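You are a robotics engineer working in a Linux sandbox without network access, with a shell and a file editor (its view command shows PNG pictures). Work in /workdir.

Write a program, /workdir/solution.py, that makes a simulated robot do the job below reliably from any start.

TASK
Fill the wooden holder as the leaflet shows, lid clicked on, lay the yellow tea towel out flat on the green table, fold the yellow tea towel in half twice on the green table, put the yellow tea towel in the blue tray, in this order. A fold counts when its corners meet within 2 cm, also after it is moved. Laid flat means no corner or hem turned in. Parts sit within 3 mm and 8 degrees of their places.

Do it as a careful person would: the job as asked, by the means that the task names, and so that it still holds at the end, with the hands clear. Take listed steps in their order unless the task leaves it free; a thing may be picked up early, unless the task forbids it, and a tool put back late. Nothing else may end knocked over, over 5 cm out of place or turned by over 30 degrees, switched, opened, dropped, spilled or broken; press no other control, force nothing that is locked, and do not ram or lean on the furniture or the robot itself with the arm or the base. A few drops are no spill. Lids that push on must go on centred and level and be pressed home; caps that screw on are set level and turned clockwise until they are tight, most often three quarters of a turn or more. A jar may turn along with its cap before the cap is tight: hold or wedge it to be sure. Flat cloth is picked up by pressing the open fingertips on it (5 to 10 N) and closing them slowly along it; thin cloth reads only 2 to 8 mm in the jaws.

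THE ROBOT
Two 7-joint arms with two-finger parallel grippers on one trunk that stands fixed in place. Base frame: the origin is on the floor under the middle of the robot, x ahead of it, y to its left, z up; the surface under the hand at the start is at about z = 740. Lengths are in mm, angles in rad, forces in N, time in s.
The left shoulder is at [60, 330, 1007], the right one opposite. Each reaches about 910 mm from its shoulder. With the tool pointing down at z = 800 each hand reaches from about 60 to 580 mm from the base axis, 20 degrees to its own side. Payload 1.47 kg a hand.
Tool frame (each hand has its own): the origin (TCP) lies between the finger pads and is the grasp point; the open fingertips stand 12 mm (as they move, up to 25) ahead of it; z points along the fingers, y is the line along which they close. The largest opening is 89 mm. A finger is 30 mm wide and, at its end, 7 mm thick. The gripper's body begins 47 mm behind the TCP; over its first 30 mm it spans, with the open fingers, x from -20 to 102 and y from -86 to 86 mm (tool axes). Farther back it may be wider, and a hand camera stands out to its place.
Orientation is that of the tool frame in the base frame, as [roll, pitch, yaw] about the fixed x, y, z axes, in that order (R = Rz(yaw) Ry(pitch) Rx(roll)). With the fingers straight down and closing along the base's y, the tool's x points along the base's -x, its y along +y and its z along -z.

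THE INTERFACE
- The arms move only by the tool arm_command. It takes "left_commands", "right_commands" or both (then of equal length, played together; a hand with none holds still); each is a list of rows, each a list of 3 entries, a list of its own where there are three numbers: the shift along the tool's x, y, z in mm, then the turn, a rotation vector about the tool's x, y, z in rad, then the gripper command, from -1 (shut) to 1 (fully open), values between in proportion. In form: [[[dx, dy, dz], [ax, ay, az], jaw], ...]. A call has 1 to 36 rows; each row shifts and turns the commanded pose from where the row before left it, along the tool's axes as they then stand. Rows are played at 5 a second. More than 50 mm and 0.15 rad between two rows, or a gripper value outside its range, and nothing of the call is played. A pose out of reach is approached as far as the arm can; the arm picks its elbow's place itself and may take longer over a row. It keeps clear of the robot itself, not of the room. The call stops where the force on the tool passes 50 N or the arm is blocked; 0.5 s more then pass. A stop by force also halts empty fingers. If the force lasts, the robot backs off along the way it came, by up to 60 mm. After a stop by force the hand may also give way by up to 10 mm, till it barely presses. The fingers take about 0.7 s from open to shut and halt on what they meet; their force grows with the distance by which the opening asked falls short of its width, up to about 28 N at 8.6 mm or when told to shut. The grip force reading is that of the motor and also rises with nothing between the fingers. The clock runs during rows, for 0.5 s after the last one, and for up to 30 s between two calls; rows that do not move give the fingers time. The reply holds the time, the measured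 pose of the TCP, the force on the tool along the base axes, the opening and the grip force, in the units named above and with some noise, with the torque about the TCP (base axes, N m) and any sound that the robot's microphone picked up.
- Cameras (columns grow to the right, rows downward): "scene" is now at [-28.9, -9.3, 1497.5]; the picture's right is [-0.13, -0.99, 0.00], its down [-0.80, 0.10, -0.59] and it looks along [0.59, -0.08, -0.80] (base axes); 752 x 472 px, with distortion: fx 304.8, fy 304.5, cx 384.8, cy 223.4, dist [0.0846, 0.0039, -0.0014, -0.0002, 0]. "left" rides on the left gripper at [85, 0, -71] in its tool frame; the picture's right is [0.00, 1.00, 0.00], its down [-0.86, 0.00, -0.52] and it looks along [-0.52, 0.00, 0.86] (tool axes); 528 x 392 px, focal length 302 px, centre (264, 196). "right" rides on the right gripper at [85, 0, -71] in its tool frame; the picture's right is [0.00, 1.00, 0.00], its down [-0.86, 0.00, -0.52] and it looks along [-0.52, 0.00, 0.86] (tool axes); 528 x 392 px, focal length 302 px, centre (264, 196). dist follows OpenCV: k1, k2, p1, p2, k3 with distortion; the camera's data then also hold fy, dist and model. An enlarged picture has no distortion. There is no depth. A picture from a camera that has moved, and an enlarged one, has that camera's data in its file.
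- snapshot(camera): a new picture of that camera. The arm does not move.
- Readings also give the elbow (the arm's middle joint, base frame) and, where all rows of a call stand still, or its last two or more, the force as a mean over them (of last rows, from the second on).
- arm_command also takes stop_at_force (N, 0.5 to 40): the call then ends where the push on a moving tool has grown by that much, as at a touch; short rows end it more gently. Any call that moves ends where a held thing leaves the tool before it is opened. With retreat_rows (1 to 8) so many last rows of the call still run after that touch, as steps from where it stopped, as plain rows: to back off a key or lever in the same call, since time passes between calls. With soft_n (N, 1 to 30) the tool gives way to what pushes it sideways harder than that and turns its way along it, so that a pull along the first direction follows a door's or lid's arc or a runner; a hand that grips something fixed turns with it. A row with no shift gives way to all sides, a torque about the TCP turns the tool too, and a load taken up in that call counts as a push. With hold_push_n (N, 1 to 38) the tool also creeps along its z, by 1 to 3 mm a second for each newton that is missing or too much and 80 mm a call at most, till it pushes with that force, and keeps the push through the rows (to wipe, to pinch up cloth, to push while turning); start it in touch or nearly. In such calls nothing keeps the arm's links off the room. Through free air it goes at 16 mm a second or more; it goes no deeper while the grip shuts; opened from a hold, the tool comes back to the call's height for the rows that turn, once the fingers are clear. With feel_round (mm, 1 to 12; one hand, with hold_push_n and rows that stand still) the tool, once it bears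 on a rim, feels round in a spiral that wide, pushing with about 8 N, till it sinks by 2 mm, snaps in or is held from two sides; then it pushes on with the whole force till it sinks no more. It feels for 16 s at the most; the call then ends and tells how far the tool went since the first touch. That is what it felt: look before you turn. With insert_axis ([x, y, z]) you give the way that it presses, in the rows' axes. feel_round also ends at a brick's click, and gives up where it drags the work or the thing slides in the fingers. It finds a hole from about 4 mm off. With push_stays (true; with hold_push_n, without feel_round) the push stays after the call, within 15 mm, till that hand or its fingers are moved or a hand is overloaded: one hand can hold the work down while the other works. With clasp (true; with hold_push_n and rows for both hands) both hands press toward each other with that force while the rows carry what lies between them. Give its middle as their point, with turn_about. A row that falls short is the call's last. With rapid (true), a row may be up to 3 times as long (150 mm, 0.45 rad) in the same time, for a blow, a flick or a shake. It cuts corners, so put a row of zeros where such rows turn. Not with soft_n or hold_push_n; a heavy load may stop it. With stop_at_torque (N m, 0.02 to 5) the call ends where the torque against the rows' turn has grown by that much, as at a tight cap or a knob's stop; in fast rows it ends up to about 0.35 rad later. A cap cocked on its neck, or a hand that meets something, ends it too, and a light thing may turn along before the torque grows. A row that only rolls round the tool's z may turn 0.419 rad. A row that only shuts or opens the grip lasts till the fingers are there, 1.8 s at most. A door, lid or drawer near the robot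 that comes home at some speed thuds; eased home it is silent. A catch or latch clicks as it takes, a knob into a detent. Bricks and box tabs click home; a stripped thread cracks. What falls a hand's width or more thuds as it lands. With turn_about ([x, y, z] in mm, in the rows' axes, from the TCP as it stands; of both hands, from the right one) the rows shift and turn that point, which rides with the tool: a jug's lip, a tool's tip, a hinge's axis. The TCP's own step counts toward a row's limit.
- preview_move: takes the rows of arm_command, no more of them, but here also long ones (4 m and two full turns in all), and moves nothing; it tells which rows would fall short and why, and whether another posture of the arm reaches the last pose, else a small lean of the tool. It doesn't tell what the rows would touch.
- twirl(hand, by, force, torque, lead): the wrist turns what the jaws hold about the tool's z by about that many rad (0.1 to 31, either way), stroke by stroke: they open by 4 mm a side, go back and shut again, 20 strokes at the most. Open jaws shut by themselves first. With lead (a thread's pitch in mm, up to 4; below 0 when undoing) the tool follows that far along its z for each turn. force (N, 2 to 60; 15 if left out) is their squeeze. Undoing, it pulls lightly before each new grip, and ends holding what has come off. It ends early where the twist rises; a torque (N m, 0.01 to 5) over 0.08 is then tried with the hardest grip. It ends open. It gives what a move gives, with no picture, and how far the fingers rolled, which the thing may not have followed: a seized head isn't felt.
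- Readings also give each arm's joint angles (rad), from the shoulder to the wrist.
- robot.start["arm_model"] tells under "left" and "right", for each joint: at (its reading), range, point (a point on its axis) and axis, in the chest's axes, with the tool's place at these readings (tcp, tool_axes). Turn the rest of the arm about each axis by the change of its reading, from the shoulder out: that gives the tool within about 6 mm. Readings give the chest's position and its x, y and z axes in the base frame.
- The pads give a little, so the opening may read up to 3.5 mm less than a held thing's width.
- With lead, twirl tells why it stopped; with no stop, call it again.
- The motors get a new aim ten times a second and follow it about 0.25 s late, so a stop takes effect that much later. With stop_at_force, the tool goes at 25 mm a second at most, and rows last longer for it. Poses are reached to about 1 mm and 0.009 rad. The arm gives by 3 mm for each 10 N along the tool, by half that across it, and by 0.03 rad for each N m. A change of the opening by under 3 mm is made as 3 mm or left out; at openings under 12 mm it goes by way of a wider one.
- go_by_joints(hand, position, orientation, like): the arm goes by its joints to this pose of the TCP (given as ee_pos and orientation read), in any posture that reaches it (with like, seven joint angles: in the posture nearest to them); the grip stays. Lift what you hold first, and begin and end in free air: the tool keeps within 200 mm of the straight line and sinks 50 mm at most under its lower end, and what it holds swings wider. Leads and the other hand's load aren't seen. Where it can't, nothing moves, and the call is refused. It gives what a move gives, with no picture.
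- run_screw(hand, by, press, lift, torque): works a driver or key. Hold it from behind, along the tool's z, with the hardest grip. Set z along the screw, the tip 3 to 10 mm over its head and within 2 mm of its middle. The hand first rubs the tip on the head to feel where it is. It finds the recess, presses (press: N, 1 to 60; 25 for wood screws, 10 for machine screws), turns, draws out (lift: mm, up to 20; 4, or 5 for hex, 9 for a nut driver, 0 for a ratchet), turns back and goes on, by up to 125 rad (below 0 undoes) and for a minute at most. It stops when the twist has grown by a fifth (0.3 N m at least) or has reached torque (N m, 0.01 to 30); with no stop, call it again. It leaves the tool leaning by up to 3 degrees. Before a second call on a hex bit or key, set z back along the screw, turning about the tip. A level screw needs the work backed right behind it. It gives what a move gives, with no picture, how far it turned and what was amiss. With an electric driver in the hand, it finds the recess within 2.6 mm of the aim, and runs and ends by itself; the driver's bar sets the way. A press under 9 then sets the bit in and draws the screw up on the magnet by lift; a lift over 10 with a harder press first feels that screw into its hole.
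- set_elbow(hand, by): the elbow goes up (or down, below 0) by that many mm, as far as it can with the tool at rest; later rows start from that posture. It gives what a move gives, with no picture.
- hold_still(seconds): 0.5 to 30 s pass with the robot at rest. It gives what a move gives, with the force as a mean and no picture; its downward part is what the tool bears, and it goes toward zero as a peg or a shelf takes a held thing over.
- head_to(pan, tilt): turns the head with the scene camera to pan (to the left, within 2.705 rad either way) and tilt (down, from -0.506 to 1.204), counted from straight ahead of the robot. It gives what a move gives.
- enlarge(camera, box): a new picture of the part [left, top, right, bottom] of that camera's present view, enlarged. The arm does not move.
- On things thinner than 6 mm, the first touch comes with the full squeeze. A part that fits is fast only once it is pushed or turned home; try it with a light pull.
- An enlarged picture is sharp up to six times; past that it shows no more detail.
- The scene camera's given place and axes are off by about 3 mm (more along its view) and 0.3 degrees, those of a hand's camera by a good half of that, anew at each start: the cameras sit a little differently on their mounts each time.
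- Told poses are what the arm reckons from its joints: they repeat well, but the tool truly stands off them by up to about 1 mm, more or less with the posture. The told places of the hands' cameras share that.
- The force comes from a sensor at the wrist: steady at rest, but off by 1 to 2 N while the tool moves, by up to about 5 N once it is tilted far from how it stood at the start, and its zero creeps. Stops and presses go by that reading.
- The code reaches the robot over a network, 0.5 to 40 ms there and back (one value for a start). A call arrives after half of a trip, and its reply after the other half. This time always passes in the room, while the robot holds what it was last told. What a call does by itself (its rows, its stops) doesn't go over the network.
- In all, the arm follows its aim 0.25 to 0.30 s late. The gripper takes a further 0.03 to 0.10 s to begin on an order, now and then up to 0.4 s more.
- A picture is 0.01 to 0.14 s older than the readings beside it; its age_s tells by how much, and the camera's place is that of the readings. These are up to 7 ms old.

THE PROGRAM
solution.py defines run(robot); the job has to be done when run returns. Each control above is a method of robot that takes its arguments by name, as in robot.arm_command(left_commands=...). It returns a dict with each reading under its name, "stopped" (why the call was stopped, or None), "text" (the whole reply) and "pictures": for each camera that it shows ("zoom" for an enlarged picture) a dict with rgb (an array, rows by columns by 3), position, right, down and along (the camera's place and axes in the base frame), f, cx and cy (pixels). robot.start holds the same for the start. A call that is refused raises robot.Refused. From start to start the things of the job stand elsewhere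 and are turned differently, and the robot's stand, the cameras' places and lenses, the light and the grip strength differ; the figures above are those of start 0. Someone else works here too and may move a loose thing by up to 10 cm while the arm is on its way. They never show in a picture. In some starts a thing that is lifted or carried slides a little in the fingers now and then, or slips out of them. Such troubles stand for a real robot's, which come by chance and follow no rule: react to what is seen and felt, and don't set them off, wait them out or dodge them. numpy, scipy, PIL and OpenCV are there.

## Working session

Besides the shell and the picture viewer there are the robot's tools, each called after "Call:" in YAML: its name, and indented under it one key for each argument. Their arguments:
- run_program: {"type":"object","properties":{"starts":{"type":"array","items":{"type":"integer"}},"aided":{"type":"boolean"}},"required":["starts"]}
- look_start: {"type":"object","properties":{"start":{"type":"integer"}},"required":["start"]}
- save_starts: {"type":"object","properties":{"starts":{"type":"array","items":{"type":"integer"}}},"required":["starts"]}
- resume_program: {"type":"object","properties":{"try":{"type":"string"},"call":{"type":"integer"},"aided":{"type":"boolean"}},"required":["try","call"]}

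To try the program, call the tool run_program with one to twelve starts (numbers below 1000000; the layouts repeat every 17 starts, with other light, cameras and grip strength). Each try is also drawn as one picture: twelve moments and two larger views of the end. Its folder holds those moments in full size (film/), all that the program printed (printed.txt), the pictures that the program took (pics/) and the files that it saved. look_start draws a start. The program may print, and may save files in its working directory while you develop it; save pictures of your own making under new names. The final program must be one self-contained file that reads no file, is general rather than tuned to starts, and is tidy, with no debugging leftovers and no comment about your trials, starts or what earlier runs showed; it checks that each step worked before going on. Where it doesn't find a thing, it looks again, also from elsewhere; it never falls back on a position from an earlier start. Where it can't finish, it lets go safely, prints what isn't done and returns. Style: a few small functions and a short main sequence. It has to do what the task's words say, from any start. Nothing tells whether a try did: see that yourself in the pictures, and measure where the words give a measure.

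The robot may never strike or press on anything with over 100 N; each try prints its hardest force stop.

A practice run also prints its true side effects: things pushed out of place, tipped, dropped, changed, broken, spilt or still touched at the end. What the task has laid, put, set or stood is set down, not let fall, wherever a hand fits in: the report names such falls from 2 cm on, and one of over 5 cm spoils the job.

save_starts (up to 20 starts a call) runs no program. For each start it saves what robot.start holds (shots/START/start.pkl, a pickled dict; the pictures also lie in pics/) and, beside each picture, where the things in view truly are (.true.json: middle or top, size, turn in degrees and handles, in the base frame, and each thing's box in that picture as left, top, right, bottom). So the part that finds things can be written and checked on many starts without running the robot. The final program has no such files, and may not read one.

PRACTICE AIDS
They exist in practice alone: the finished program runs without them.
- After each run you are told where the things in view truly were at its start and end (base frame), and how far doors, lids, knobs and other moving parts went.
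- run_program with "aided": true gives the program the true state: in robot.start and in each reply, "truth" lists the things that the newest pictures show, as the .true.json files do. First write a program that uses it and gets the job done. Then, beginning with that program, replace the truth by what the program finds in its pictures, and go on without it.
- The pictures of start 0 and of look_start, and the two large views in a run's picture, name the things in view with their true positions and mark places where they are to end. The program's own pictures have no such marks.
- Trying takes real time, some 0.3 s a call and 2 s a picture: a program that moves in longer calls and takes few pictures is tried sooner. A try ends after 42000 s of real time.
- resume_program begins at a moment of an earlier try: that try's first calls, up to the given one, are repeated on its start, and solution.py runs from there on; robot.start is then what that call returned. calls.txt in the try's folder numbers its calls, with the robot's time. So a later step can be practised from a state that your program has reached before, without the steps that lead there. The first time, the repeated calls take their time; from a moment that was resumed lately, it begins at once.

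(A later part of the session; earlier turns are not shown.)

```bash
cd /workdir; ls dev; cat dev/build.sh; cat dev/base.py; cat dev/e5.py; cat dev/e6.py
```

```text
base.py
build.sh
cloth.py
cloth0.py
dbg.py
e1.py
e2.py
e3.py
e4.py
e5.py
e6.py
e7.py
explib.py
fit.py
holder.py
kin.py
m1.py
m10.py
m11.py
m12.py
m13.py
m14.py
m15.py
m16.py
m17.py
m18.py
m19.py
m2.py
m3.py
m4.py
m5.py
m6.py
m7.py
m8.py
m9.py
mock.py
mont.py
off.py
parts.py
towel.py
towel0.py
cd /workdir/dev; cat base.py fit.py parts.py holder.py cloth.py towel.py dbg.py $1 > ../solution.py; python3 -m py_compile ../solution.py
from dataclasses import dataclass
from itertools import permutations, product

import cv2
import numpy as np
from scipy import ndimage
from scipy.optimize import least_squares
from scipy.spatial.transform import Rotation

TABLE = 740.0
SHOULDER = {"left": np.array([60.0, 330.0]), "right": np.array([60.0, -330.0])}
SIDE = {"left": 1, "right": -1}
OTHER = {"left": "right", "right": "left"}
FULL_GAP = 89.0


def finger_reach(gap):
    """How far the fingertips stand ahead of the TCP at this opening."""
    return np.interp(gap, [0, 15, 30, 50, 70, 89], [24.5, 25.2, 24.8, 22.9, 18.6, 12.3])


class Trouble(Exception):
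    """A step cannot be finished."""


# ---------------------------------------------------------------- geometry

def unit(v):
    return np.asarray(v, float) / (np.linalg.norm(v) + 1e-9)


def heading(angle):
    return np.array([np.cos(angle), np.sin(angle)])


def angle_of(v):
    return np.arctan2(v[1], v[0])


def wrap(angle, period=2 * np.pi):
    return (angle + period / 2) % period - period / 2


def turned(points, angle):
    c, s = np.cos(angle), np.sin(angle)
    return np.asarray(points, float) @ np.array([[c, s], [-s, c]])


def at_height(points, z):
    points = np.asarray(points, float)
    return np.concatenate([points, np.broadcast_to(z, points.shape[:-1])[..., None]], -1)


def pose(xy, z, turn, lean=(0, 0)):
    """A hand pose: place, heading of the camera's side, and the fingers' lean from straight down."""
    return np.array([xy[0], xy[1], z, turn, lean[0], lean[1]], float)


def frame(p):
    return (Rotation.from_rotvec([p[5], -p[4], 0]) * Rotation.from_euler("z", p[3])).as_matrix()


def pose_of(place, axes, near_turn):
    lean = -unit(axes[:2, 2]) * np.arccos(np.clip(axes[2, 2], -1, 1))
    turn = angle_of(Rotation.from_rotvec([-lean[1], lean[0], 0]).apply(axes[:, 0]))
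    return pose(place, place[2], near_turn + wrap(turn - near_turn), lean)


def tool_axes(p):
    return frame(p) * [1, -1, -1]


def placed(p, points):
    return p[:3] + np.asarray(points, float) @ frame(p).T


def carried(p, old, new):
    """Where pose p comes to be when something fixed to it goes from pose old to pose new."""
    change = frame(new) @ frame(old).T
    return pose_of(new[:3] + change @ (p - old)[:3], change @ frame(p), p[3] + new[3] - old[3])


def raised(p, by):
    return p + [0, 0, by, 0, 0, 0]


def bearing(hand, xy):
    """The heading at which the wrist is in the middle of its range."""
    return angle_of(np.asarray(xy[:2]) - SHOULDER[hand])


def in_reach(hand, p, spare=15):
    """Whether the wrist is near enough to the shoulder at this pose."""
    fingers = tool_axes(p)[:, 2]
    flange = p[:3] - 247 * fingers - at_height(SHOULDER[hand], 1007)
    along = flange @ fingers
    return np.hypot(along, np.linalg.norm(flange - along * fingers) - 76) < 645 - spare


def upright(hand, xy, z, turn=None, lean=(0, 0)):
    """A pose in reach, with the fingers as near to upright, or to the given lean, as may be."""
    outward = bearing(hand, xy)
    turn = outward if turn is None else outward + wrap(turn - outward)
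    for stoop in np.arange(0, 1.0, 0.025):
        p = pose(xy, z, turn, lean + stoop * heading(outward))
        if in_reach(hand, p):
            break
    return p


def tips_at(p, place, gap):
    """The pose p shifted so that the fingertips are at the place."""
    return p + np.r_[place - placed(p, [0, 0, -finger_reach(gap)]), 0, 0, 0]


# ---------------------------------------------------------------- cameras

class View:
    """A picture with its camera."""

    def __init__(self, picture):
        self.rgb = picture["rgb"]
        self.eye = np.array(picture["position"], float)
        axes = np.array([picture["right"], picture["down"], picture["along"]], float)
        self.axes = Rotation.from_matrix(axes).as_matrix()
        self.focal = np.array([picture["f"], picture.get("fy", picture["f"])])
        self.centre = np.array([picture["cx"], picture["cy"]]) - 0.5
        self.k1 = picture["dist"][0] if "dist" in picture else 0.0

    def pixels(self, points):
        local = (np.asarray(points, float) - self.eye) @ self.axes.T
        flat = local[..., :2] / np.maximum(local[..., 2:], 1.0)
        return self.centre + self.focal * flat * (1 + self.k1 * (flat ** 2).sum(-1, keepdims=True))

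    def on_plane(self, pixels, z):
        flat = (np.asarray(pixels, float) - self.centre) / self.focal
        flat = flat / (1 + self.k1 * (flat ** 2).sum(-1, keepdims=True))
        rays = at_height(flat, 1.0) @ self.axes
        return self.eye[:2] + rays[..., :2] * (z - self.eye[2]) / rays[..., 2:]


# ---------------------------------------------------------------- the robot

class Rig:
    """The robot, moved by absolute poses and finger gaps."""

    def __init__(self, robot):
        self.robot = robot
        self.state = robot.start
        self.gap = {hand: FULL_GAP if self.width(hand) > 80 else 0.0 for hand in SIDE}
        self.sounds, self.parked = [], set()
        self.scene_error = np.zeros(3)

    def width(self, hand):
        return self.state[hand + "_grip_width"]

    def force(self, hand):
        return np.array(self.state[hand + "_contact_force"])

    def pose(self, hand):
        place = self.state[hand + "_ee_pos"]
        axes = Rotation.from_euler("xyz", self.state[hand + "_orientation"]).as_matrix()
        wrist = bearing(hand, place) + SIDE[hand] * self.state[hand + "_joint angles"][6]
        return pose_of(place, axes * [1, -1, -1], wrist)

    def play(self, paths, **options):
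        """Plays lists of (pose, gap), one entry a row; tells whether the robot stopped early."""
        rows = {}
        for hand, path in paths.items():
            last, rows[hand] = self.pose(hand), []
            for p, gap in path:
                axes = tool_axes(last)
                turn = Rotation.from_matrix(axes.T @ tool_axes(p)).as_rotvec()
                jaw = float(np.clip(2 * gap / FULL_GAP - 1, -1, 1))
                rows[hand].append([((p - last)[:3] @ axes).round(4).tolist(), turn.round(6).tolist(), jaw])
                last = p
        for first in range(0, len(path), 36):
            commands = {hand + "_commands": rows[hand][first:first + 36] for hand in rows}
            self.state = self.robot.arm_command(**commands, **options)
            self.parked -= set(paths)
            self.sounds += [line for line in self.state["text"].splitlines() if line.startswith("heard")]
            self.gap.update({hand: paths[hand][first:first + 36][-1][1] for hand in paths})
            if self.state["stopped"]:
                return True
        return False

    def move(self, goals, gap=None, step=45.0, rest=0, **options):
        """Takes each hand in goals through its pose or list of poses, all hands in step."""
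        legs = {hand: np.vstack([self.pose(hand), goal]) for hand, goal in goals.items()}
        paths = {hand: [] for hand in goals}
        for spans in zip(*(np.diff(leg, axis=0) for leg in legs.values())):
            count = max(max(np.linalg.norm(s[:3]) / step, (abs(s[3]) + np.linalg.norm(s[4:])) / 0.14) for s in spans)
            count = max(1, int(np.ceil(count)))
            for (hand, path), span in zip(paths.items(), spans):
                start = path[-1] if path else legs[hand][0]
                path += [start + span * k / count for k in range(1, count + 1)]
        return self.play({hand: [(p, self.gap[hand] if gap is None else gap) for p in path + path[-1:] * rest]
                          for hand, path in paths.items()}, **options)

    def rise(self, hand, z=TABLE + 130):
        now = self.pose(hand)
        if now[2] < z - 5:
            self.move({hand: upright(hand, now, z, now[3])})

    def look(self, hand, xy, height):
        """The hand camera's view from above a place, with the fingers open."""
        self.rise(hand)
        self.move({hand: upright(hand, xy, TABLE + height)}, gap=FULL_GAP, rest=1)
        return self.view(hand)

    def park(self, hand):
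        """Takes an empty hand out of the head's view of the table."""
        if hand in self.parked:
            return
        self.rise(hand)
        self.parked.add(hand)
        goal = pose((270, 540 * SIDE[hand]), 1020, 0.8 * SIDE[hand])
        self.state = self.robot.go_by_joints(
            hand=hand, position=goal[:3].tolist(), like=[-0.8, -0.6, 0, 2.5, 0, 1.25, 0],
            orientation=Rotation.from_matrix(tool_axes(goal)).as_euler("xyz").tolist())

    def corrected(self, camera, picture):
        view = View(picture)
        view.eye -= self.scene_error * (camera == "scene")
        return view

    def view(self, camera):
        return self.corrected(camera, self.robot.snapshot(camera=camera)["pictures"][camera])

    def close_view(self, camera, whole, points):
        """An enlarged picture that just holds the points; whole is a present view of that camera."""
        pixels = whole.pixels(points).reshape(-1, 2)
        size = np.array(whole.rgb.shape[1::-1])
        half = size / 2 * np.clip((np.ptp(pixels, axis=0) / size).max(), 1 / 6, 1)
        middle = np.clip((pixels.min(0) + pixels.max(0)) / 2, half, size - half)
        box = [int(round(v)) for v in (*(middle - half), *(middle + half))]
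        return self.corrected(camera, self.robot.enlarge(camera=camera, box=box)["pictures"]["zoom"])
def run(robot):
    robot = Tap(robot); rig = Rig(robot)
    rig.park('right'); rig.park('left')
    table = find_table(rig.view('scene'))
    f = Filling(rig, table)
    try:
        f.fill()
    except Trouble as e:
        note('TROUBLE', e); print(e); return
    note('PART1 DONE real', time.time()-robot.t0, 'scene error', rig.scene_error, 'holder', f.holder)
    rig.park('left')
    table = find_table(rig.view('scene'))
    t = Towel(rig, table, f.holder)
    TRY['limit'] = robot.t + 560
    try:
        t.tidy()
    except Trouble as e:
        note('TROUBLE', e); print(e)
    note('real', time.time()-robot.t0)
def run(robot):
    robot = Tap(robot); rig = Rig(robot)
    rig.park('right'); rig.park('left')
    view = rig.view('scene'); table = find_table(view)
    th = robot.truth['wooden holder']
    holder = pose(th['centre'][:2], TABLE, np.radians(th['yaw']))
    t = Towel(rig, table, holder)
    try:
        c = t.observe()
        if c.is_folded(0): t.halve(c); c = t.observe('fold1')
        if c.is_folded(1): t.quarter(c); c = t.observe('fold2')
        t.put_away(c); t.observe('tray')
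    except (Trouble, Lost) as e:
        note('TROUBLE', e); print(e)
    note('real', time.time()-robot.t0)
```

```bash
cd /workdir; cat dev/cloth.py; cat dev/towel.py
```

```text
# ---------------------------------------------------------------- seeing the towel

TOWEL = (445.0, 308.0)


@dataclass
class Corner:
    xy: np.ndarray
    outward: float  # heading of its tip
    quality: float  # near 1 for a corner of the hems that lies flat and bare


class Cloth:
    """What a picture shows of the towel, laid onto the table's level."""

    def __init__(self, view, low, high, cell=1.25):
        self.grid = grid = Map(low, high, cell)
        colour, (red, blue) = colours(view), tints(view)

        def layer(image):
            return grid.layer(view, image, TABLE + 1)

        yellow = ndimage.binary_opening(layer(colour["yellow"]) > 0.5, iterations=round(2.5 / cell))
        self.ground = layer(colour["green"] | colour["blue"]) > 0.5
        near_yellow = ndimage.distance_transform_edt(~yellow) * grid.cell < 13
        cloth = (layer((red > -0.14) & (red < 0.5)) > 0.5) & near_yellow
        self.mask = ndimage.binary_fill_holes(largest_patch(ndimage.binary_opening(cloth, iterations=2)))
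        self.area = self.mask.sum() * grid.cell ** 2
        self.green, self.blue = layer(colour["green"]) > 0.5, layer(colour["blue"]) > 0.5
        self.light = np.log(layer(view.rgb[..., 0]) + 6)
        along_x, along_y = np.gradient(ndimage.gaussian_filter(layer(blue), 1))
        self.weave = (along_x + 1j * along_y) ** 4 / (along_x ** 2 + along_y ** 2 + 1e-9)
        self.corners = self.find_corners() if self.area > 1000 and cell < 2 else []

    def outline(self):
        """Points around the towel, a millimetre apart."""
        cells = max(cv2.findContours(np.uint8(self.mask), cv2.RETR_EXTERNAL, cv2.CHAIN_APPROX_NONE)[0], key=len)
        points = ndimage.gaussian_filter1d(self.grid.xy[cells[:, 0, 1], cells[:, 0, 0]], 1.5, axis=0, mode="wrap")
        run = np.r_[0, np.linalg.norm(np.diff(points, axis=0), axis=1).cumsum()]
        return np.column_stack([np.interp(np.arange(run[-1]), run, column) for column in points.T])

    def find_corners(self):
        """The pointed places of the outline, the most corner-like first."""
        points = self.outline()
        back, ahead = np.roll(points, 25, axis=0) - points, np.roll(points, -25, axis=0) - points
        depth = np.linalg.norm(back + ahead, axis=1) * self.grid.value(self.mask, points + (back + ahead) / 3)
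        tips = np.flatnonzero((depth > 14) & (depth == ndimage.maximum_filter1d(depth, 41, mode="wrap")))
        return sorted((self.judge(np.roll(points, -tip, axis=0)) for tip in tips), key=lambda corner: -corner.quality)

    def judge(self, points):
        """Rates the first of the outline's points: straight hems at a right angle, square to the check, no creases."""
        hems = points[6:42], points[:-42:-1][5:]
        ways = [unit(hem[18:].mean(0) - hem[:18].mean(0)) for hem in hems]
        normals = np.array([turned(way, np.pi / 2) for way in ways])
        crooked = max(np.std(hem @ normal) for hem, normal in zip(hems, normals))
        skew, outward = np.arcsin(ways[0] @ ways[1]), angle_of(-ways[0] - ways[1])
        xy = np.linalg.lstsq(normals, [hem.mean(0) @ normal for hem, normal in zip(hems, normals)], rcond=None)[0]
        if np.linalg.norm(xy - points[0]) > 8:
            xy = points[0]
        inside = self.grid.filled(xy + np.array([[5, 5], [48, 5], [38, 38], [5, 48]]) @ ways) & self.mask
        if inside.sum() < 100:
            return Corner(points[0], outward, 0.0)
        square = -(self.weave[inside].sum() * np.exp(-4j * outward)).real / abs(self.weave[inside]).sum()
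        bare = self.grid.value(self.ground, xy + np.vstack([np.outer(np.arange(0, 40, 4), a) - 6 * b
                                                            for a, b in (ways, ways[::-1])])).mean()
        faults = [crooked / 1.0, skew / 0.35, (1 - square) / 0.5, self.light[inside].std() / 0.12, (1 - bare) / 0.3]
        corner = Corner(xy, outward, 1 / (1 + np.sum(np.square(faults))))
        corner.faults = np.array(faults)
        return corner

    def frame(self):
        """The corners of the smallest rectangle around the towel."""
        return cv2.boxPoints(cv2.minAreaRect(np.float32(self.grid.xy[self.mask]))).astype(float)

    def like(self, corner):
        """The place that another picture showed as this corner, or None."""
        def miss(c):
            return np.linalg.norm(c.xy - corner.xy) + 25 * abs(wrap(c.outward - corner.outward)) - 30 * c.quality

        best = min(self.corners, key=miss, default=None)
        if best is not None and miss(best) < 50:
            return best
        near = self.grid.xy[self.mask & (np.linalg.norm(self.grid.xy - corner.xy, axis=-1) < 80)]
        if len(near) > 1000:
            return Corner(near[np.argmax(near @ heading(corner.outward))], corner.outward, 0.0)
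        return None

    def tips(self):
        """The outline's four outermost points in the order near left, near right, far right, far left."""
        frame, points = self.frame(), self.outline()
        ways = [unit(unit(frame[k] - frame[k - 1]) + unit(frame[k] - frame[k - 3])) for k in range(4)]
        ways.sort(key=lambda way: (angle_of(way) - np.pi / 2) % (2 * np.pi))
        return np.array([points[np.argmax(points @ way)] for way in ways])

    def lengths(self):
        """Lengths of the near, right, far and left side."""
        return np.linalg.norm(self.tips() - np.roll(self.tips(), -1, axis=0), axis=1)

    def sides(self):
        """The middles of the near, right, far and left side."""
        middles = (self.tips() + np.roll(self.tips(), -1, axis=0)) / 2
        return [Corner(xy, angle_of(xy - middles[k - 2]), 1.0) for k, xy in enumerate(middles)]

    def middle_of(self, side):
        """Where this picture shows the middle of the side; None if it is not near that place."""
        depth, along = turned(self.grid.xy[self.mask] - side.xy, -side.outward).T
        hem = depth[abs(along) < 15].max(initial=-np.inf)
        if abs(hem) > 35:
            return None
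        shift = along[(depth < hem - 25) & (depth > hem - 70)].mean()
        return side.xy + turned([hem, shift], side.outward) if abs(shift) < 25 else None

    def is_folded(self, times):
        """Whether the towel has the outline that it should have after so many folds, with nothing turned in."""
        width, depth = [TOWEL[::-1], (TOWEL[1], TOWEL[0] / 2), (TOWEL[0] / 2, TOWEL[1] / 2)][times]
        over = self.lengths() - [width, depth] * 2
        return over.min() > (-14, -16, -25)[times] and over.max() < (20, 20, 35)[times] and self.area > 0.96 * width * depth


# ---------------------------------------------------------------- handling the towel

RNG = np.random.default_rng()
TRY = dict(gap=56.0, inset=36.0, force=8, scoop=25, nod=-0.5, shift=2.0, tray_nod=0.0)


class Lost(Exception):
    """The towel is not in the fingers, or not where it was seen."""


def pinch_pose(hand, xy, outward, gap, leeway=3, least_pitch=0.0):
    """The effort and the hand's pose with the fingertips down at xy, closing across the heading."""
    ahead, choices = bearing(hand, xy), []
    for flip, skew in product((0, np.pi), np.arange(-leeway, leeway + 1) * np.pi / 12):
        twist = wrap(outward + flip + skew - ahead)
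        later = twist + wrap(SIDE[hand] * np.pi / 2 - outward) + ahead + SIDE[hand] * 0.5
        way = heading(ahead + twist) * np.sign(np.cos(twist))
        for pitch in np.arange(least_pitch, 0.6, 0.05):
            place = at_height(xy + 12 * np.sin(pitch) * way, TABLE + 15 * np.sin(pitch))
            p = tips_at(pose(xy, 0, ahead + twist, pitch * way), place, gap)
            if abs(twist) < 2.5 and in_reach(hand, raised(p, 50)):
                stoop = pitch * (4 if np.cos(twist) > 0 else 8)
                choices.append((stoop + abs(skew) + 0.3 * max(abs(twist), abs(later)), p))
                break
    return min(choices, key=lambda choice: choice[0], default=(np.inf, None))


def inside(corner):
    return corner.xy - TRY["inset"] * heading(corner.outward)


def giving_way(hand, xy, other):
    """The lean of a hand that makes room for the other arm, which reaches past it."""
    crowding = np.clip(2 - SIDE[hand] * (xy[1] - other[1]) / 100, 0, 1) * np.clip((other[0] - xy[0]) / 100, 0, 1)
    return 0.6 * crowding * heading(bearing(hand, xy))


def hem_side(left, right):
    """+1 if a hem joins the corners with the cloth on the robot's side of it, -1 if on the far side, else 0."""
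    good, line = max(left, right, key=lambda corner: corner.quality), angle_of(left.xy - right.xy)
    slant = wrap(good.outward - line) if good is left else wrap(line + np.pi - good.outward)
    return -np.sign(slant) * (good.quality > 0.3 and abs(abs(slant) - np.pi / 4) < 0.25)


class Towel:
    """Spreads, folds and carries the towel."""

    def __init__(self, rig, table, holder):
        self.rig, self.table, self.front = rig, table, table[0][0]
        self.holder_end = placed(holder, prism(box(*HOLDER[:2]), 0, 0))[:, 1].min()
        self.grid = Map(table[0] - 40, table[1] + 40, 4)
        self.free = np.ones(self.grid.shape, bool)
        self.twist = {}  # for each hand that holds cloth: its heading less that of the corner's tip

    def observe(self, tag="observe"):
        """The towel as the head sees it with the hands out of the way."""
        rig, (low, high) = self.rig, self.table
        for hand in SIDE:
            rig.park(hand)
        whole = rig.view("scene")
        cloth = Cloth(whole, low - [0, 40], high + [0, 40], 2.5)
        if cloth.area < 5000:
            raise Trouble("the towel is nowhere to be seen")
        frame = cloth.frame()
        bare = ndimage.distance_transform_edt(cloth.grid.value(cloth.mask, self.grid.xy) < 0.5) > 3
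        self.free[bare] = self.grid.layer(whole, colours(whole)["green"], TABLE)[bare] > 0.5
        self.free &= ((self.grid.xy > low) & (self.grid.xy < high)).all(-1)
        self.room = (ndimage.distance_transform_edt(self.free) - ndimage.distance_transform_edt(~self.free)) * self.grid.cell
        close = rig.close_view("scene", whole, at_height(frame.mean(0) + 1.15 * (frame - frame.mean(0)), TABLE))
        cloth = self.cloth_in(close, frame.min(0) - 40, frame.max(0) + 40)
        towel_note(tag, close, cloth)
        return cloth

    def cloth_in(self, view, low, high):
        return Cloth(view, np.maximum(low, [self.front - 4, -np.inf]), high)

    def place_for(self, length, width, best_y=0.0, turns=np.radians(np.arange(-20, 21, 4))):
        """Middle and heading of a free place near the table's front, with the length running away from the robot."""
        middles = Map((self.front + length / 2, -250), (self.front + length / 2 + 90, 250), 5).xy.reshape(-1, 2)
        points = np.stack(np.meshgrid(np.linspace(-0.5, 0.5, 17) * length, np.linspace(-0.5, 0.5, 13) * width), -1)
        choices = []
        for turn in turns:
            clear = self.grid.value(self.room, middles[:, None] + turned(points.reshape(-1, 2), turn)).min(1)
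            score = np.minimum(clear, 25) + 0.15 * np.minimum(clear, 50) - 0.2 * middles[:, 0]
            score -= 0.03 * abs(middles[:, 1] - best_y + 200 * turn) + 20 * abs(turn)
            choices.append((score.max(), middles[score.argmax()], turn, clear[score.argmax()]))
        note("place", *max(choices, key=lambda choice: choice[0])[1:])
        return max(choices, key=lambda choice: choice[0])[1:3]

    # -- holding

    def holding(self, hand, xy, z, outward, lean=(0, 0)):
        """The pose at which the held place is there, with its outer side turned that way."""
        now, ahead = self.rig.pose(hand)[3], bearing(hand, xy)
        turn = now + wrap(outward + self.twist[hand] - now)
        p = upright(hand, xy, TABLE + z + 25, ahead + np.clip(turn - ahead, -2.6, 2.6), lean)
        return tips_at(p, at_height(xy, TABLE + z), 0)

    def tips(self, hand):
        return placed(self.rig.pose(hand), [0, 0, -finger_reach(0)]) - [0, 0, TABLE]

    def holds(self, hand):
        return self.rig.width(hand) > 0.5

    def carry(self, goals, step=25, **options):
        """Moves hands that hold cloth, and checks that they still do."""
        stopped = self.rig.move(goals, step=step, **options)
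        if not all(map(self.holds, self.twist)):
            note("LOST", [self.rig.width(hand) for hand in self.twist], self.rig.state["stopped"])
            raise Lost
        if stopped and "stop_at_force" not in options:
            note("stopped", self.rig.state["stopped"][:200])

    def edge(self):
        """How the two hands stand: the middle's x, y and height, the heading from right to left, the spacing."""
        left, right = self.tips("left"), self.tips("right")
        line = np.pi / 2 + wrap(angle_of(left - right) - np.pi / 2)
        return np.array([*(left + right) / 2, line, np.linalg.norm(left - right)])

    def sweep(self, edges, splay=0.0, step=25, leans=None, **options):
        """Takes the two hands through a list of edges; splay turns the held places from along the edge to ahead."""
        stops, goals = [self.edge()], {hand: [] for hand in SIDE}
        for edge in np.array(edges, float):
            count = 1 + int(np.linalg.norm((edge - stops[-1]) * [1, 1, 1, 300, 0]) / 75)
            stops += list(np.linspace(stops[-1], edge, count + 1)[1:])
        for (x, y, z, line, spacing), (hand, side) in product(stops[1:], SIDE.items()):
            own, other = [x, y] + side * spacing / 2 * np.outer([1, -1], heading(line))
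            outward = line - np.pi / 2 + side * (np.pi / 2 - splay)
            lean = turned(leans[hand], line - np.pi / 2) if leans else giving_way(hand, own, other)
            goals[hand].append(self.holding(hand, own, z, outward, lean))
        self.carry(goals, step, **options)

    def pinch(self, hand, p, outward, gap):
        """Presses the open fingertips on the cloth and closes them along it; tells whether they hold it."""
        rig = self.rig
        rig.move({hand: raised(p, 40)}, gap=gap, step=25, rest=1)
        rig.move({hand: raised(p, -8)}, step=5, stop_at_force=4)
        z0, t0 = rig.pose(hand)[2], TAP.t
        if rig.pose(hand)[2] < p[2] + 16:
            closing = [*np.linspace(gap, 0, 10), 0]
            rig.play({hand: [(raised(rig.pose(hand), finger_reach(g) - finger_reach(gap)), g) for g in closing]}, hold_push_n=TRY["force"])
        w, z1, t1 = rig.width(hand), rig.pose(hand)[2], TAP.t
        rig.move({hand: raised(rig.pose(hand), 16)}, step=8)
        held = self.holds(hand) and rig.width(hand) < 22
        note("PINCHED", hand, gap, TRY["inset"], TRY["force"], "ok" if held else "EMPTY", z0 - p[2], z1 - p[2], t1 - t0, w, rig.width(hand), p[3:])
        if held:
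            self.twist[hand] = rig.pose(hand)[3] - outward
        else:
            rig.move({hand: raised(rig.pose(hand), 60)}, gap=gap)
        return held

    def release(self, gap=50):
        """Opens the fingers that hold cloth and lifts them off it."""
        rig, hands = self.rig, list(self.twist)
        self.twist = {}
        if hands:
            note("   release at", [self.tips(hand) for hand in hands])
            rig.move({hand: rig.pose(hand) for hand in hands}, gap=gap, rest=2)
            rig.move({hand: raised(rig.pose(hand), 60) for hand in hands}, step=30)

    def put_down(self):
        """After a mishap, lays whatever one hand still holds onto the free middle of the table."""
        for hand in list(self.twist):
            if not self.holds(hand):
                del self.twist[hand]
                self.rig.park(hand)
        for hand in self.twist:
            here, y = self.tips(hand), self.place_for(*TOWEL)[0][1]
            if here[2] > 45 or here[0] < self.front:
                near, far = (self.front + 60, y), (self.front + 290, y)
                stops = [(here[:2], max(here[2], 300)), (near, 560), (far, 560), (far, 400), (near, 200), (near, 30)]
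                self.rig.move({hand: [self.holding(hand, xy, z, SIDE[hand] * 1.2) for xy, z in stops]}, step=25)
        self.release()

    # -- spreading

    def effort(self, hand, corner):
        spot = inside(corner)
        if spot[0] < self.front + 16:
            return np.inf
        cramped = spot[0] > self.front + 45 and self.grid.value(self.room, spot[None])[0] < 30
        return pinch_pose(hand, spot, corner.outward, TRY["gap"])[0] + 8 * cramped

    def choose_pair(self, cloth, chance):
        """Two pointed places for the two hands: true corners if possible, and best the ends of a short hem."""
        efforts = {(hand, k): self.effort(hand, c) for hand in SIDE for k, c in enumerate(cloth.corners)}
        choices = []
        for (i, a), (j, b) in permutations(enumerate(cloth.corners), 2):
            line, apart = angle_of(a.xy - b.xy), np.linalg.norm(inside(a) - inside(b))
            worth = np.tanh(3 * a.quality) + np.tanh(3 * b.quality) + 0.002 * min(apart, 260) + 0.5 * (apart > 430)
            if abs(np.linalg.norm(a.xy - b.xy) - TOWEL[1]) < 25:
                worth += {1: 2.0, 0: 0.0, -1: 1.0}[hem_side(a, b)]
            worth += 0.3 * np.sin(line) - 0.15 * (efforts["left", i] + efforts["right", j]) + chance * RNG.random()
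            if apart > 150 and np.sin(line) > -0.25 and worth > -np.inf:
                choices.append((worth, {"left": a, "right": b}))
        if not choices:
            raise Trouble("the towel is out of reach")
        return max(choices, key=lambda choice: choice[0])[1]

    def pinch_corner(self, hand, corner):
        """Finds the place again with the hand's camera and pinches it up."""
        rig, gap = self.rig, TRY["gap"]
        for _ in range(3):
            p = pinch_pose(hand, inside(corner), corner.outward, gap)[1]
            rig.move({hand: upright(hand, p, TABLE + 150, p[3])}, gap=FULL_GAP, rest=1)
            view = rig.view(hand)
            seen = self.cloth_in(view, corner.xy - 130, corner.xy + 130).like(corner)
            note("pinch", hand, corner.xy, corner.quality, *((seen.xy - corner.xy, seen.quality) if seen else ()))
            keep("hover", view, xy=corner.xy, truth=TAP.truth.get("yellow tea towel"))
            if seen is None or self.effort(hand, seen) == np.inf:
                break
            corner = seen
            if self.pinch(hand, pinch_pose(hand, inside(corner), corner.outward, gap)[1], corner.outward, gap):
                return
        note("NOT THERE")
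        raise Lost

    def lay_forward(self, middle, turn, length, splay, leans=None, nod=0.0):
        """Draws what hangs from the hands over the table's front edge, so that it comes to lie behind them."""
        line, spacing, ahead = turn + np.pi / 2, self.edge()[4], heading(turn)
        start, end = middle - (middle[0] - self.front + 70) / ahead[0] * ahead, middle + (length / 2 - 25) * ahead
        self.sweep([[*start, length + 30, line, spacing], [*start, length / 2, line, spacing]], splay, 30, leans, rest=2)
        leans = leans and {hand: lean + [nod, 0] for hand, lean in leans.items()}
        self.sweep([[*(end - 60 * ahead), 45, line, spacing], [*end, 16, line, spacing]], splay, 20, leans)

    def lay_backward(self, y):
        """Lays what hangs from the hands toward the robot, so that its free end lies open on the far side."""
        spacing, front = self.edge()[4], self.front
        drop = min(TOWEL[0] * TOWEL[1] / (spacing + 40) + 20, TOWEL[0])
        far = front + min(drop + 60, 380)
        y = min(y, self.holder_end - (190 if spacing > TOWEL[0] else spacing / 2 + 50))
        self.sweep([[far, y, drop + 20, np.pi / 2, spacing]], 0, 30, rest=3)
        stops = [(far - 70, drop - 60), (front + 60, 32)]
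        if drop > 370:
            stops[1:] = [(front - 70, 120), (front + 90, 32)]
        self.sweep([[x, y, z, np.pi / 2, spacing - 8] for x, z in stops], -0.6, 20)

    def open_out(self, cloth, chance):
        """Lifts the towel by two corners, pulls it taut and lays it out."""
        corners, (middle, turn) = self.choose_pair(cloth, chance), self.place_for(*TOWEL)
        near, far = sorted(corners, key=lambda hand: corners[hand].xy[0])
        self.pinch_corner(near, corners[near])
        xy, outward = self.tips(near)[:2], self.rig.pose(near)[3] - self.twist[near]
        self.carry({near: self.holding(near, xy, 22, outward, giving_way(near, xy, corners[far].xy))})
        self.pinch_corner(far, corners[far])
        x, y, _, line, spacing = self.edge()
        spacing, high = max(spacing - 10, 170), [self.front + 70, min(middle[1], self.holder_end - 260), 470, np.pi / 2]
        self.sweep([[x, y, 200, line, spacing], [*high, spacing]], 0, 30, rest=2)
        self.sweep([[*high, 540]], 0, 5, stop_at_force=2.5)
        self.sweep([[*high, self.edge()[4] - 6]])
        spacing, side = self.edge()[4], hem_side(corners["left"], corners["right"])
        towel_peek(self.rig, "stretched", spacing, side)
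        if 205 < spacing < TOWEL[1] and side >= 0:
            self.lay_forward(middle, turn, TOWEL[0], np.pi / 4)
        else:
            self.lay_backward(middle[1])
        towel_peek(self.rig, "laid", spacing)
        self.release(TRY["gap"])

    # -- folding

    def pinch_side(self, hand, side, gap, pitch, shift):
        """Pinches up the very middle of one of the towel's sides, with the ridge running across the towel."""
        rig, inward = self.rig, turned([-26, SIDE[hand] * shift], side.outward)
        for _ in range(3):
            p = pinch_pose(hand, side.xy + inward, side.outward, gap, 0, pitch)[1]
            if p is None:
                break
            rig.move({hand: upright(hand, p, TABLE + 250, p[3])}, gap=FULL_GAP, rest=1)
            view = rig.view(hand)
            xy = self.cloth_in(view, side.xy - 290, side.xy + 290).middle_of(side)
            note("side", hand, side.xy, None if xy is None else xy - side.xy, side.outward, *towel_state())
            keep("side", view, xy=side.xy, outward=side.outward, truth=TAP.truth.get("yellow tea towel"))
            if xy is None:
                break
            if self.pinch(hand, p + np.r_[xy - side.xy, 0, 0, 0, 0], side.outward, gap):
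                return
        note("NOT THERE")
        raise Lost

    def drape(self, length, place, leans, nod):
        """Lifts the towel by the held middles of two sides, and lays its two halves down together."""
        x, y, _, line, spacing = self.edge()
        self.sweep([[x, y, length + 30, line, spacing]], 0, 15, leans, rest=2)
        towel_peek(self.rig, "draped", spacing)
        self.lay_forward(*place, length, 0, leans, nod)
        towel_peek(self.rig, "folded", spacing, self.rig.width("left"), self.rig.width("right"))
        self.release(30)

    def halve(self, cloth):
        """The first fold."""
        sides = cloth.sides()
        for hand, side in ("left", sides[3]), ("right", sides[1]):
            self.pinch_side(hand, side, 54, 0, 0)
        self.drape(TOWEL[0] / 2, self.place_for(TOWEL[0] / 2, TOWEL[1], 0, (-0.2, 0.2)), None, 0)

    def quarter(self, cloth):
        """The second fold, across the first."""
        hems, _, crease, _ = cloth.sides()
        near = "left" if hems.xy[1] > crease.xy[1] else "right"
        self.pinch_side(near, hems, 78, 0.25, TRY["shift"])
        if self.rig.width(near) < 3.2:
            note("ONE LAYER")
            raise Lost
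        self.pinch_side(OTHER[near], crease, 78, 0, TRY["shift"])
        leans = {near: np.array([0, -0.25 * SIDE[near]]), OTHER[near]: np.zeros(2)}
        self.drape(TOWEL[1] / 2, self.place_for(TOWEL[1] / 2 + 20, TOWEL[0] / 2, -60), leans, TRY["nod"])

    # -- putting it away

    def find_tray(self):
        """The tray's middle and the heading of its length."""
        view, grid = self.rig.view("scene"), Map(self.table[0] - 60, self.table[1] + 60, 2.5)
        blue = largest_patch(ndimage.binary_opening(grid.layer(view, colours(view)["blue"], TABLE + 22) > 0.5))
        if blue.sum() * grid.cell ** 2 < 20000:
            raise Trouble("the tray is nowhere to be seen")
        frame = cv2.boxPoints(cv2.minAreaRect(np.float32(grid.xy[blue]))).astype(float)
        return frame.mean(0), angle_of(max(frame[1] - frame[0], frame[2] - frame[1], key=np.linalg.norm))

    def put_away(self, cloth):
        """Pinches up the folded towel at its crease and lays it into the tray."""
        rig, hand, crease = self.rig, "right", cloth.sides()[2]
        tray, turn = self.find_tray()
        note("tray", tray, turn, TAP.truth.get("tray"))
        spot = crease.xy - TRY["scoop"] * heading(crease.outward)
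        p = pinch_pose(hand, spot, crease.outward + np.pi / 2, 78, 0)[1]
        if p is None:
            raise Lost
        rig.move({hand: upright(hand, p, TABLE + 150, p[3])})
        if not self.pinch(hand, p, crease.outward, 78):
            raise Lost
        towel_close(rig, "scooped", spot)
        outward = -np.pi / 2 + wrap(turn, np.pi)
        self.carry({hand: self.holding(hand, spot - 60 * heading(crease.outward), 190, crease.outward)}, 15, rest=2)
        towel_close(rig, "lifted", spot)

        def across(offset, z):
            return self.holding(hand, tray + offset * heading(outward), z, outward, TRY["tray_nod"] * heading(outward))

        self.carry({hand: across(-190, 190)}, 20, rest=3)
        towel_close(rig, "by the tray", tray - 190 * heading(outward))
        self.carry({hand: [across(-50, 100), across(20, 45), across(55, 22)]}, 15)
        towel_close(rig, "in the tray", tray)
        self.release(40)

    def tidy(self):
        """Spreads the towel, folds it twice and puts it away, going on each time from what is seen of it."""
        stage = None
        for attempt in range(22):
            cloth = self.observe({None: "observe", 1: "fold1", 2: "fold2", 3: "tray"}[stage])
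            if stage == 3:
                return
            if stage is None or not cloth.is_folded(stage):
                stage = 0 if cloth.is_folded(0) else None
            note("STAGE", stage)
            if TAP.t > TRY.get("limit", 1e9) and stage is None:
                break
            try:
                if stage is None:
                    self.open_out(cloth, min(0.1 * attempt, 0.8))
                else:
                    (self.halve, self.quarter, self.put_away)[stage](cloth)
                    stage += 1
            except Lost:
                self.put_down()
                stage = stage or None
        raise Trouble("the towel is not folded and in the tray")
```

```bash
cd /workdir; cat dev/dbg.py; cat dev/m18.py; cat dev/m19.py; cat dev/m15.py; cat dev/off.py
```

```text
# ---- development helpers
import pickle, time, os
np.set_printoptions(precision=2, suppress=True, linewidth=200)
TAP = None; LOG = []
class Tap:
    """Wraps the robot: keeps the truth."""
    def __init__(s, robot):
        global TAP
        TAP = s
        s._r = robot; s.start = robot.start; s.Refused = robot.Refused; s.truth = {}; s.n = 0; s.last = None; s.t0 = time.time(); s.t = 0
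        s._note(robot.start)
    def _note(s, r):
        for t in r.get('truth') or []: s.truth[t['name']] = t
        s.last = r; s.t = r.get('time', s.t)
        return r
    def __getattr__(s, name):
        def f(**kw):
            r = getattr(s._r, name)(**kw); s.n += 1
            if 'sound' in r.get('text', '') or 'heard' in r.get('text', ''): note('SOUND', [l for l in r['text'].split('\n') if 'sound' in l or 'heard' in l])
            return s._note(r)
        return f
def note(*a):
    with open('notes.txt', 'a') as f:
        print(f'[{TAP.n} {TAP.t:.0f}s]', *[round(float(x), 2) if isinstance(x, (float, np.floating)) else x for x in a], file=f)
def keep(tag, v, **kw):
    with open('log.pkl', 'ab') as f:
        pickle.dump(dict(tag=tag, n=TAP.n, **(vars(v) if v is not None else {}), **kw), f)
def show(g, tag, h):
    r = g.state
    note(f"{tag} {h[0]} {np.round(g.pose(h)[:3],1).tolist()} {np.round(g.pose(h)[3:],2).tolist()} F={r[h+'_contact_force']} w={r[h+'_grip_width']} {'STOP '+r['stopped'][:70] if r['stopped'] else ''}")
def towel_state():
    t = TAP.truth.get('yellow tea towel')
    if not t: return ()
    C = np.array(t['own_corners'])
    return (C.astype(int).tolist(), 'open', t['lies_open'], 'top', t['top_z'], 'sides', np.linalg.norm(C - np.roll(C, -1, 0), axis=1).round(), 'diag', np.linalg.norm(C[:2] - C[2:], axis=1).round())
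def towel_note(tag, view, cloth):
    note(tag.upper(), 'area', round(cloth.area / 1000), cloth.lengths().round(), [round(float(c.quality), 2) for c in cloth.corners[:5]], *towel_state())
    keep(tag, view, truth=TAP.truth.get('yellow tea towel'), low=cloth.grid.low, high=cloth.grid.xy[-1, -1])
def towel_peek(rig, tag, *a):
    v = rig.view('scene')
    note('  ' + tag, *a, *towel_state())
    keep('peek ' + tag, v, truth=TAP.truth.get('yellow tea towel'))
def towel_close(rig, tag, xy, *a):
    v = rig.view('scene')
    note('  ' + tag, *a, *towel_state())
    keep('close ' + tag, rig.close_view('scene', v, prism(box(340, 340) + xy[:2], TABLE, TABLE + 120)), truth=TAP.truth.get('yellow tea towel'))
import sys,re,glob,collections
pre=sys.argv[1]; stat=collections.defaultdict(list)
for run in sorted(glob.glob(f'/workdir/runs/{pre}_*')):
    out=[]; q=0; on=False
    for l in open(run+'/notes.txt'):
        m=re.match(r'\[(\d+) (\d+)s\] +(\S+) ?(.*)',l)
        if not m: continue
        n,t,k,r=m.groups(); w=r.split()
        if k in('OBSERVE','FOLD1','FOLD2','TRAY'): out.append(f'\n  {n} {k[0]}{k[-1]} a{w[1]}')
        elif k=='pinch': q=float(re.search(r'\] ([\d.]+) ',r).group(1))
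        elif k=='PINCHED':
            out.append(f'{w[0][0]}{q:.1f}{"+" if w[4]=="ok" else "-"}')
            if q>.3: stat[tuple(w[1:4])].append(w[4]=='ok')
        elif k=='stretched': out.append('S%d'%float(w[0]))
        elif k in('LOST','NOT','stopped','TROUBLE'): out.append(k+n)
    print(run[-7:],' '.join(out).replace('\n  ','| '))
for k in sorted(stat): print(k,sum(stat[k]),'/',len(stat[k]))
from off import *
# usage: m19.py cols width run:lo:hi[:tagprefix] ... : raw kept pictures
ims=[]
for a in sys.argv[3:]:
    run,lo,hi,*tag=a.split(':')
    for d in loadlog(run):
        if int(lo)<=d['n']<=int(hi) and 'rgb' in d and (not tag or any(d['tag'].startswith(t) for t in tag[0].split(','))):
            im=bgr(d['rgb'])
            if d['tag'].startswith('peek') and im.shape[1]>700: im=cv2.resize(im[40:400,150:630],None,fx=1.5,fy=1.5,interpolation=cv2.INTER_CUBIC)
            cv2.putText(im,f"{run[9:]}:{d['n']} {d['tag']}",(5,22),0,.7,(0,0,255),2); ims.append(im)
mont(ims,'/workdir/view/m.png',int(sys.argv[1]),int(sys.argv[2]))
from m13 import *
# usage: m15.py run [first] [last] : sheet of observations
ims=[]
for a in sys.argv[2:]:
    run,*rng=a.split(':'); lo,hi=(int(rng[0]),int(rng[1])) if rng else (0,9999)
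    for d in loadlog(run):
        if 'low' in d and lo<=d['n']<=hi:
            v=mkview(d); c=Cloth(v,d['low']-[30,0],d['high']); T=np.array(d['truth']['own_corners']) if d.get('truth') else None
            ims.append(draw_cloth(v,c,T,text=f"{run[9:]}:{d['n']}"))
sheet(ims,int(sys.argv[1]),k=0.62)
import pickle, sys, glob, os, time
sys.path.insert(0,'/workdir/dev')
from mont import mont
for _f in ('base','fit','parts','holder','cloth','towel'):
    if os.path.exists(f'/workdir/dev/{_f}.py'): exec(compile(open(f'/workdir/dev/{_f}.py').read(),_f+'.py','exec'))
def mkview(d):
    v=View.__new__(View)
    for k in ('rgb','eye','axes','focal','centre','k1'): setattr(v,k,d[k])
    return v
def load(run):
    return pickle.load(open(f'/workdir/runs/{run}/log.pkl','rb'))
def picview(path):
    import json
    d=json.load(open(path[:-4]+'.json')); d['rgb']=cv2.imread(path)[...,::-1].copy()
    return View(d)
def bgr(im): return np.ascontiguousarray(im[...,::-1])
def rectify(v,c,half,z,res,yaw=0):
    hx,hy=(half,half) if np.isscalar(half) else half
    xs=np.arange(-hx,hx,res)+res/2; ys=np.arange(-hy,hy,res)+res/2
    G=np.stack(np.meshgrid(xs,-ys),-1)
    P=at_height(turned(G,yaw)+np.array(c[:2]),z)
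    px=v.pixels(P).astype(np.float32)
    return cv2.remap(v.rgb,px[...,0],px[...,1],cv2.INTER_CUBIC)
def dots(im,px,col=(0,255,255),k=1):
    for u,v in np.reshape(px,(-1,2)):
        if abs(u)<5000 and abs(v)<5000: cv2.circle(im,(int(round(((u+.5)*k-.5)*16)),int(round(((v+.5)*k-.5)*16))),12,col,-1,cv2.LINE_AA,4)
    return im
np.set_printoptions(precision=2,suppress=True,linewidth=170)
def loadlog(run):
    out=[]
    with open(f'/workdir/runs/{run}/log.pkl','rb') as f:
        while True:
            try: out.append(pickle.load(f))
            except EOFError: return out
def note(*a): print(*[round(float(x), 2) if isinstance(x, (float, np.floating)) else x for x in a])
def keep(*a,**k): pass
```

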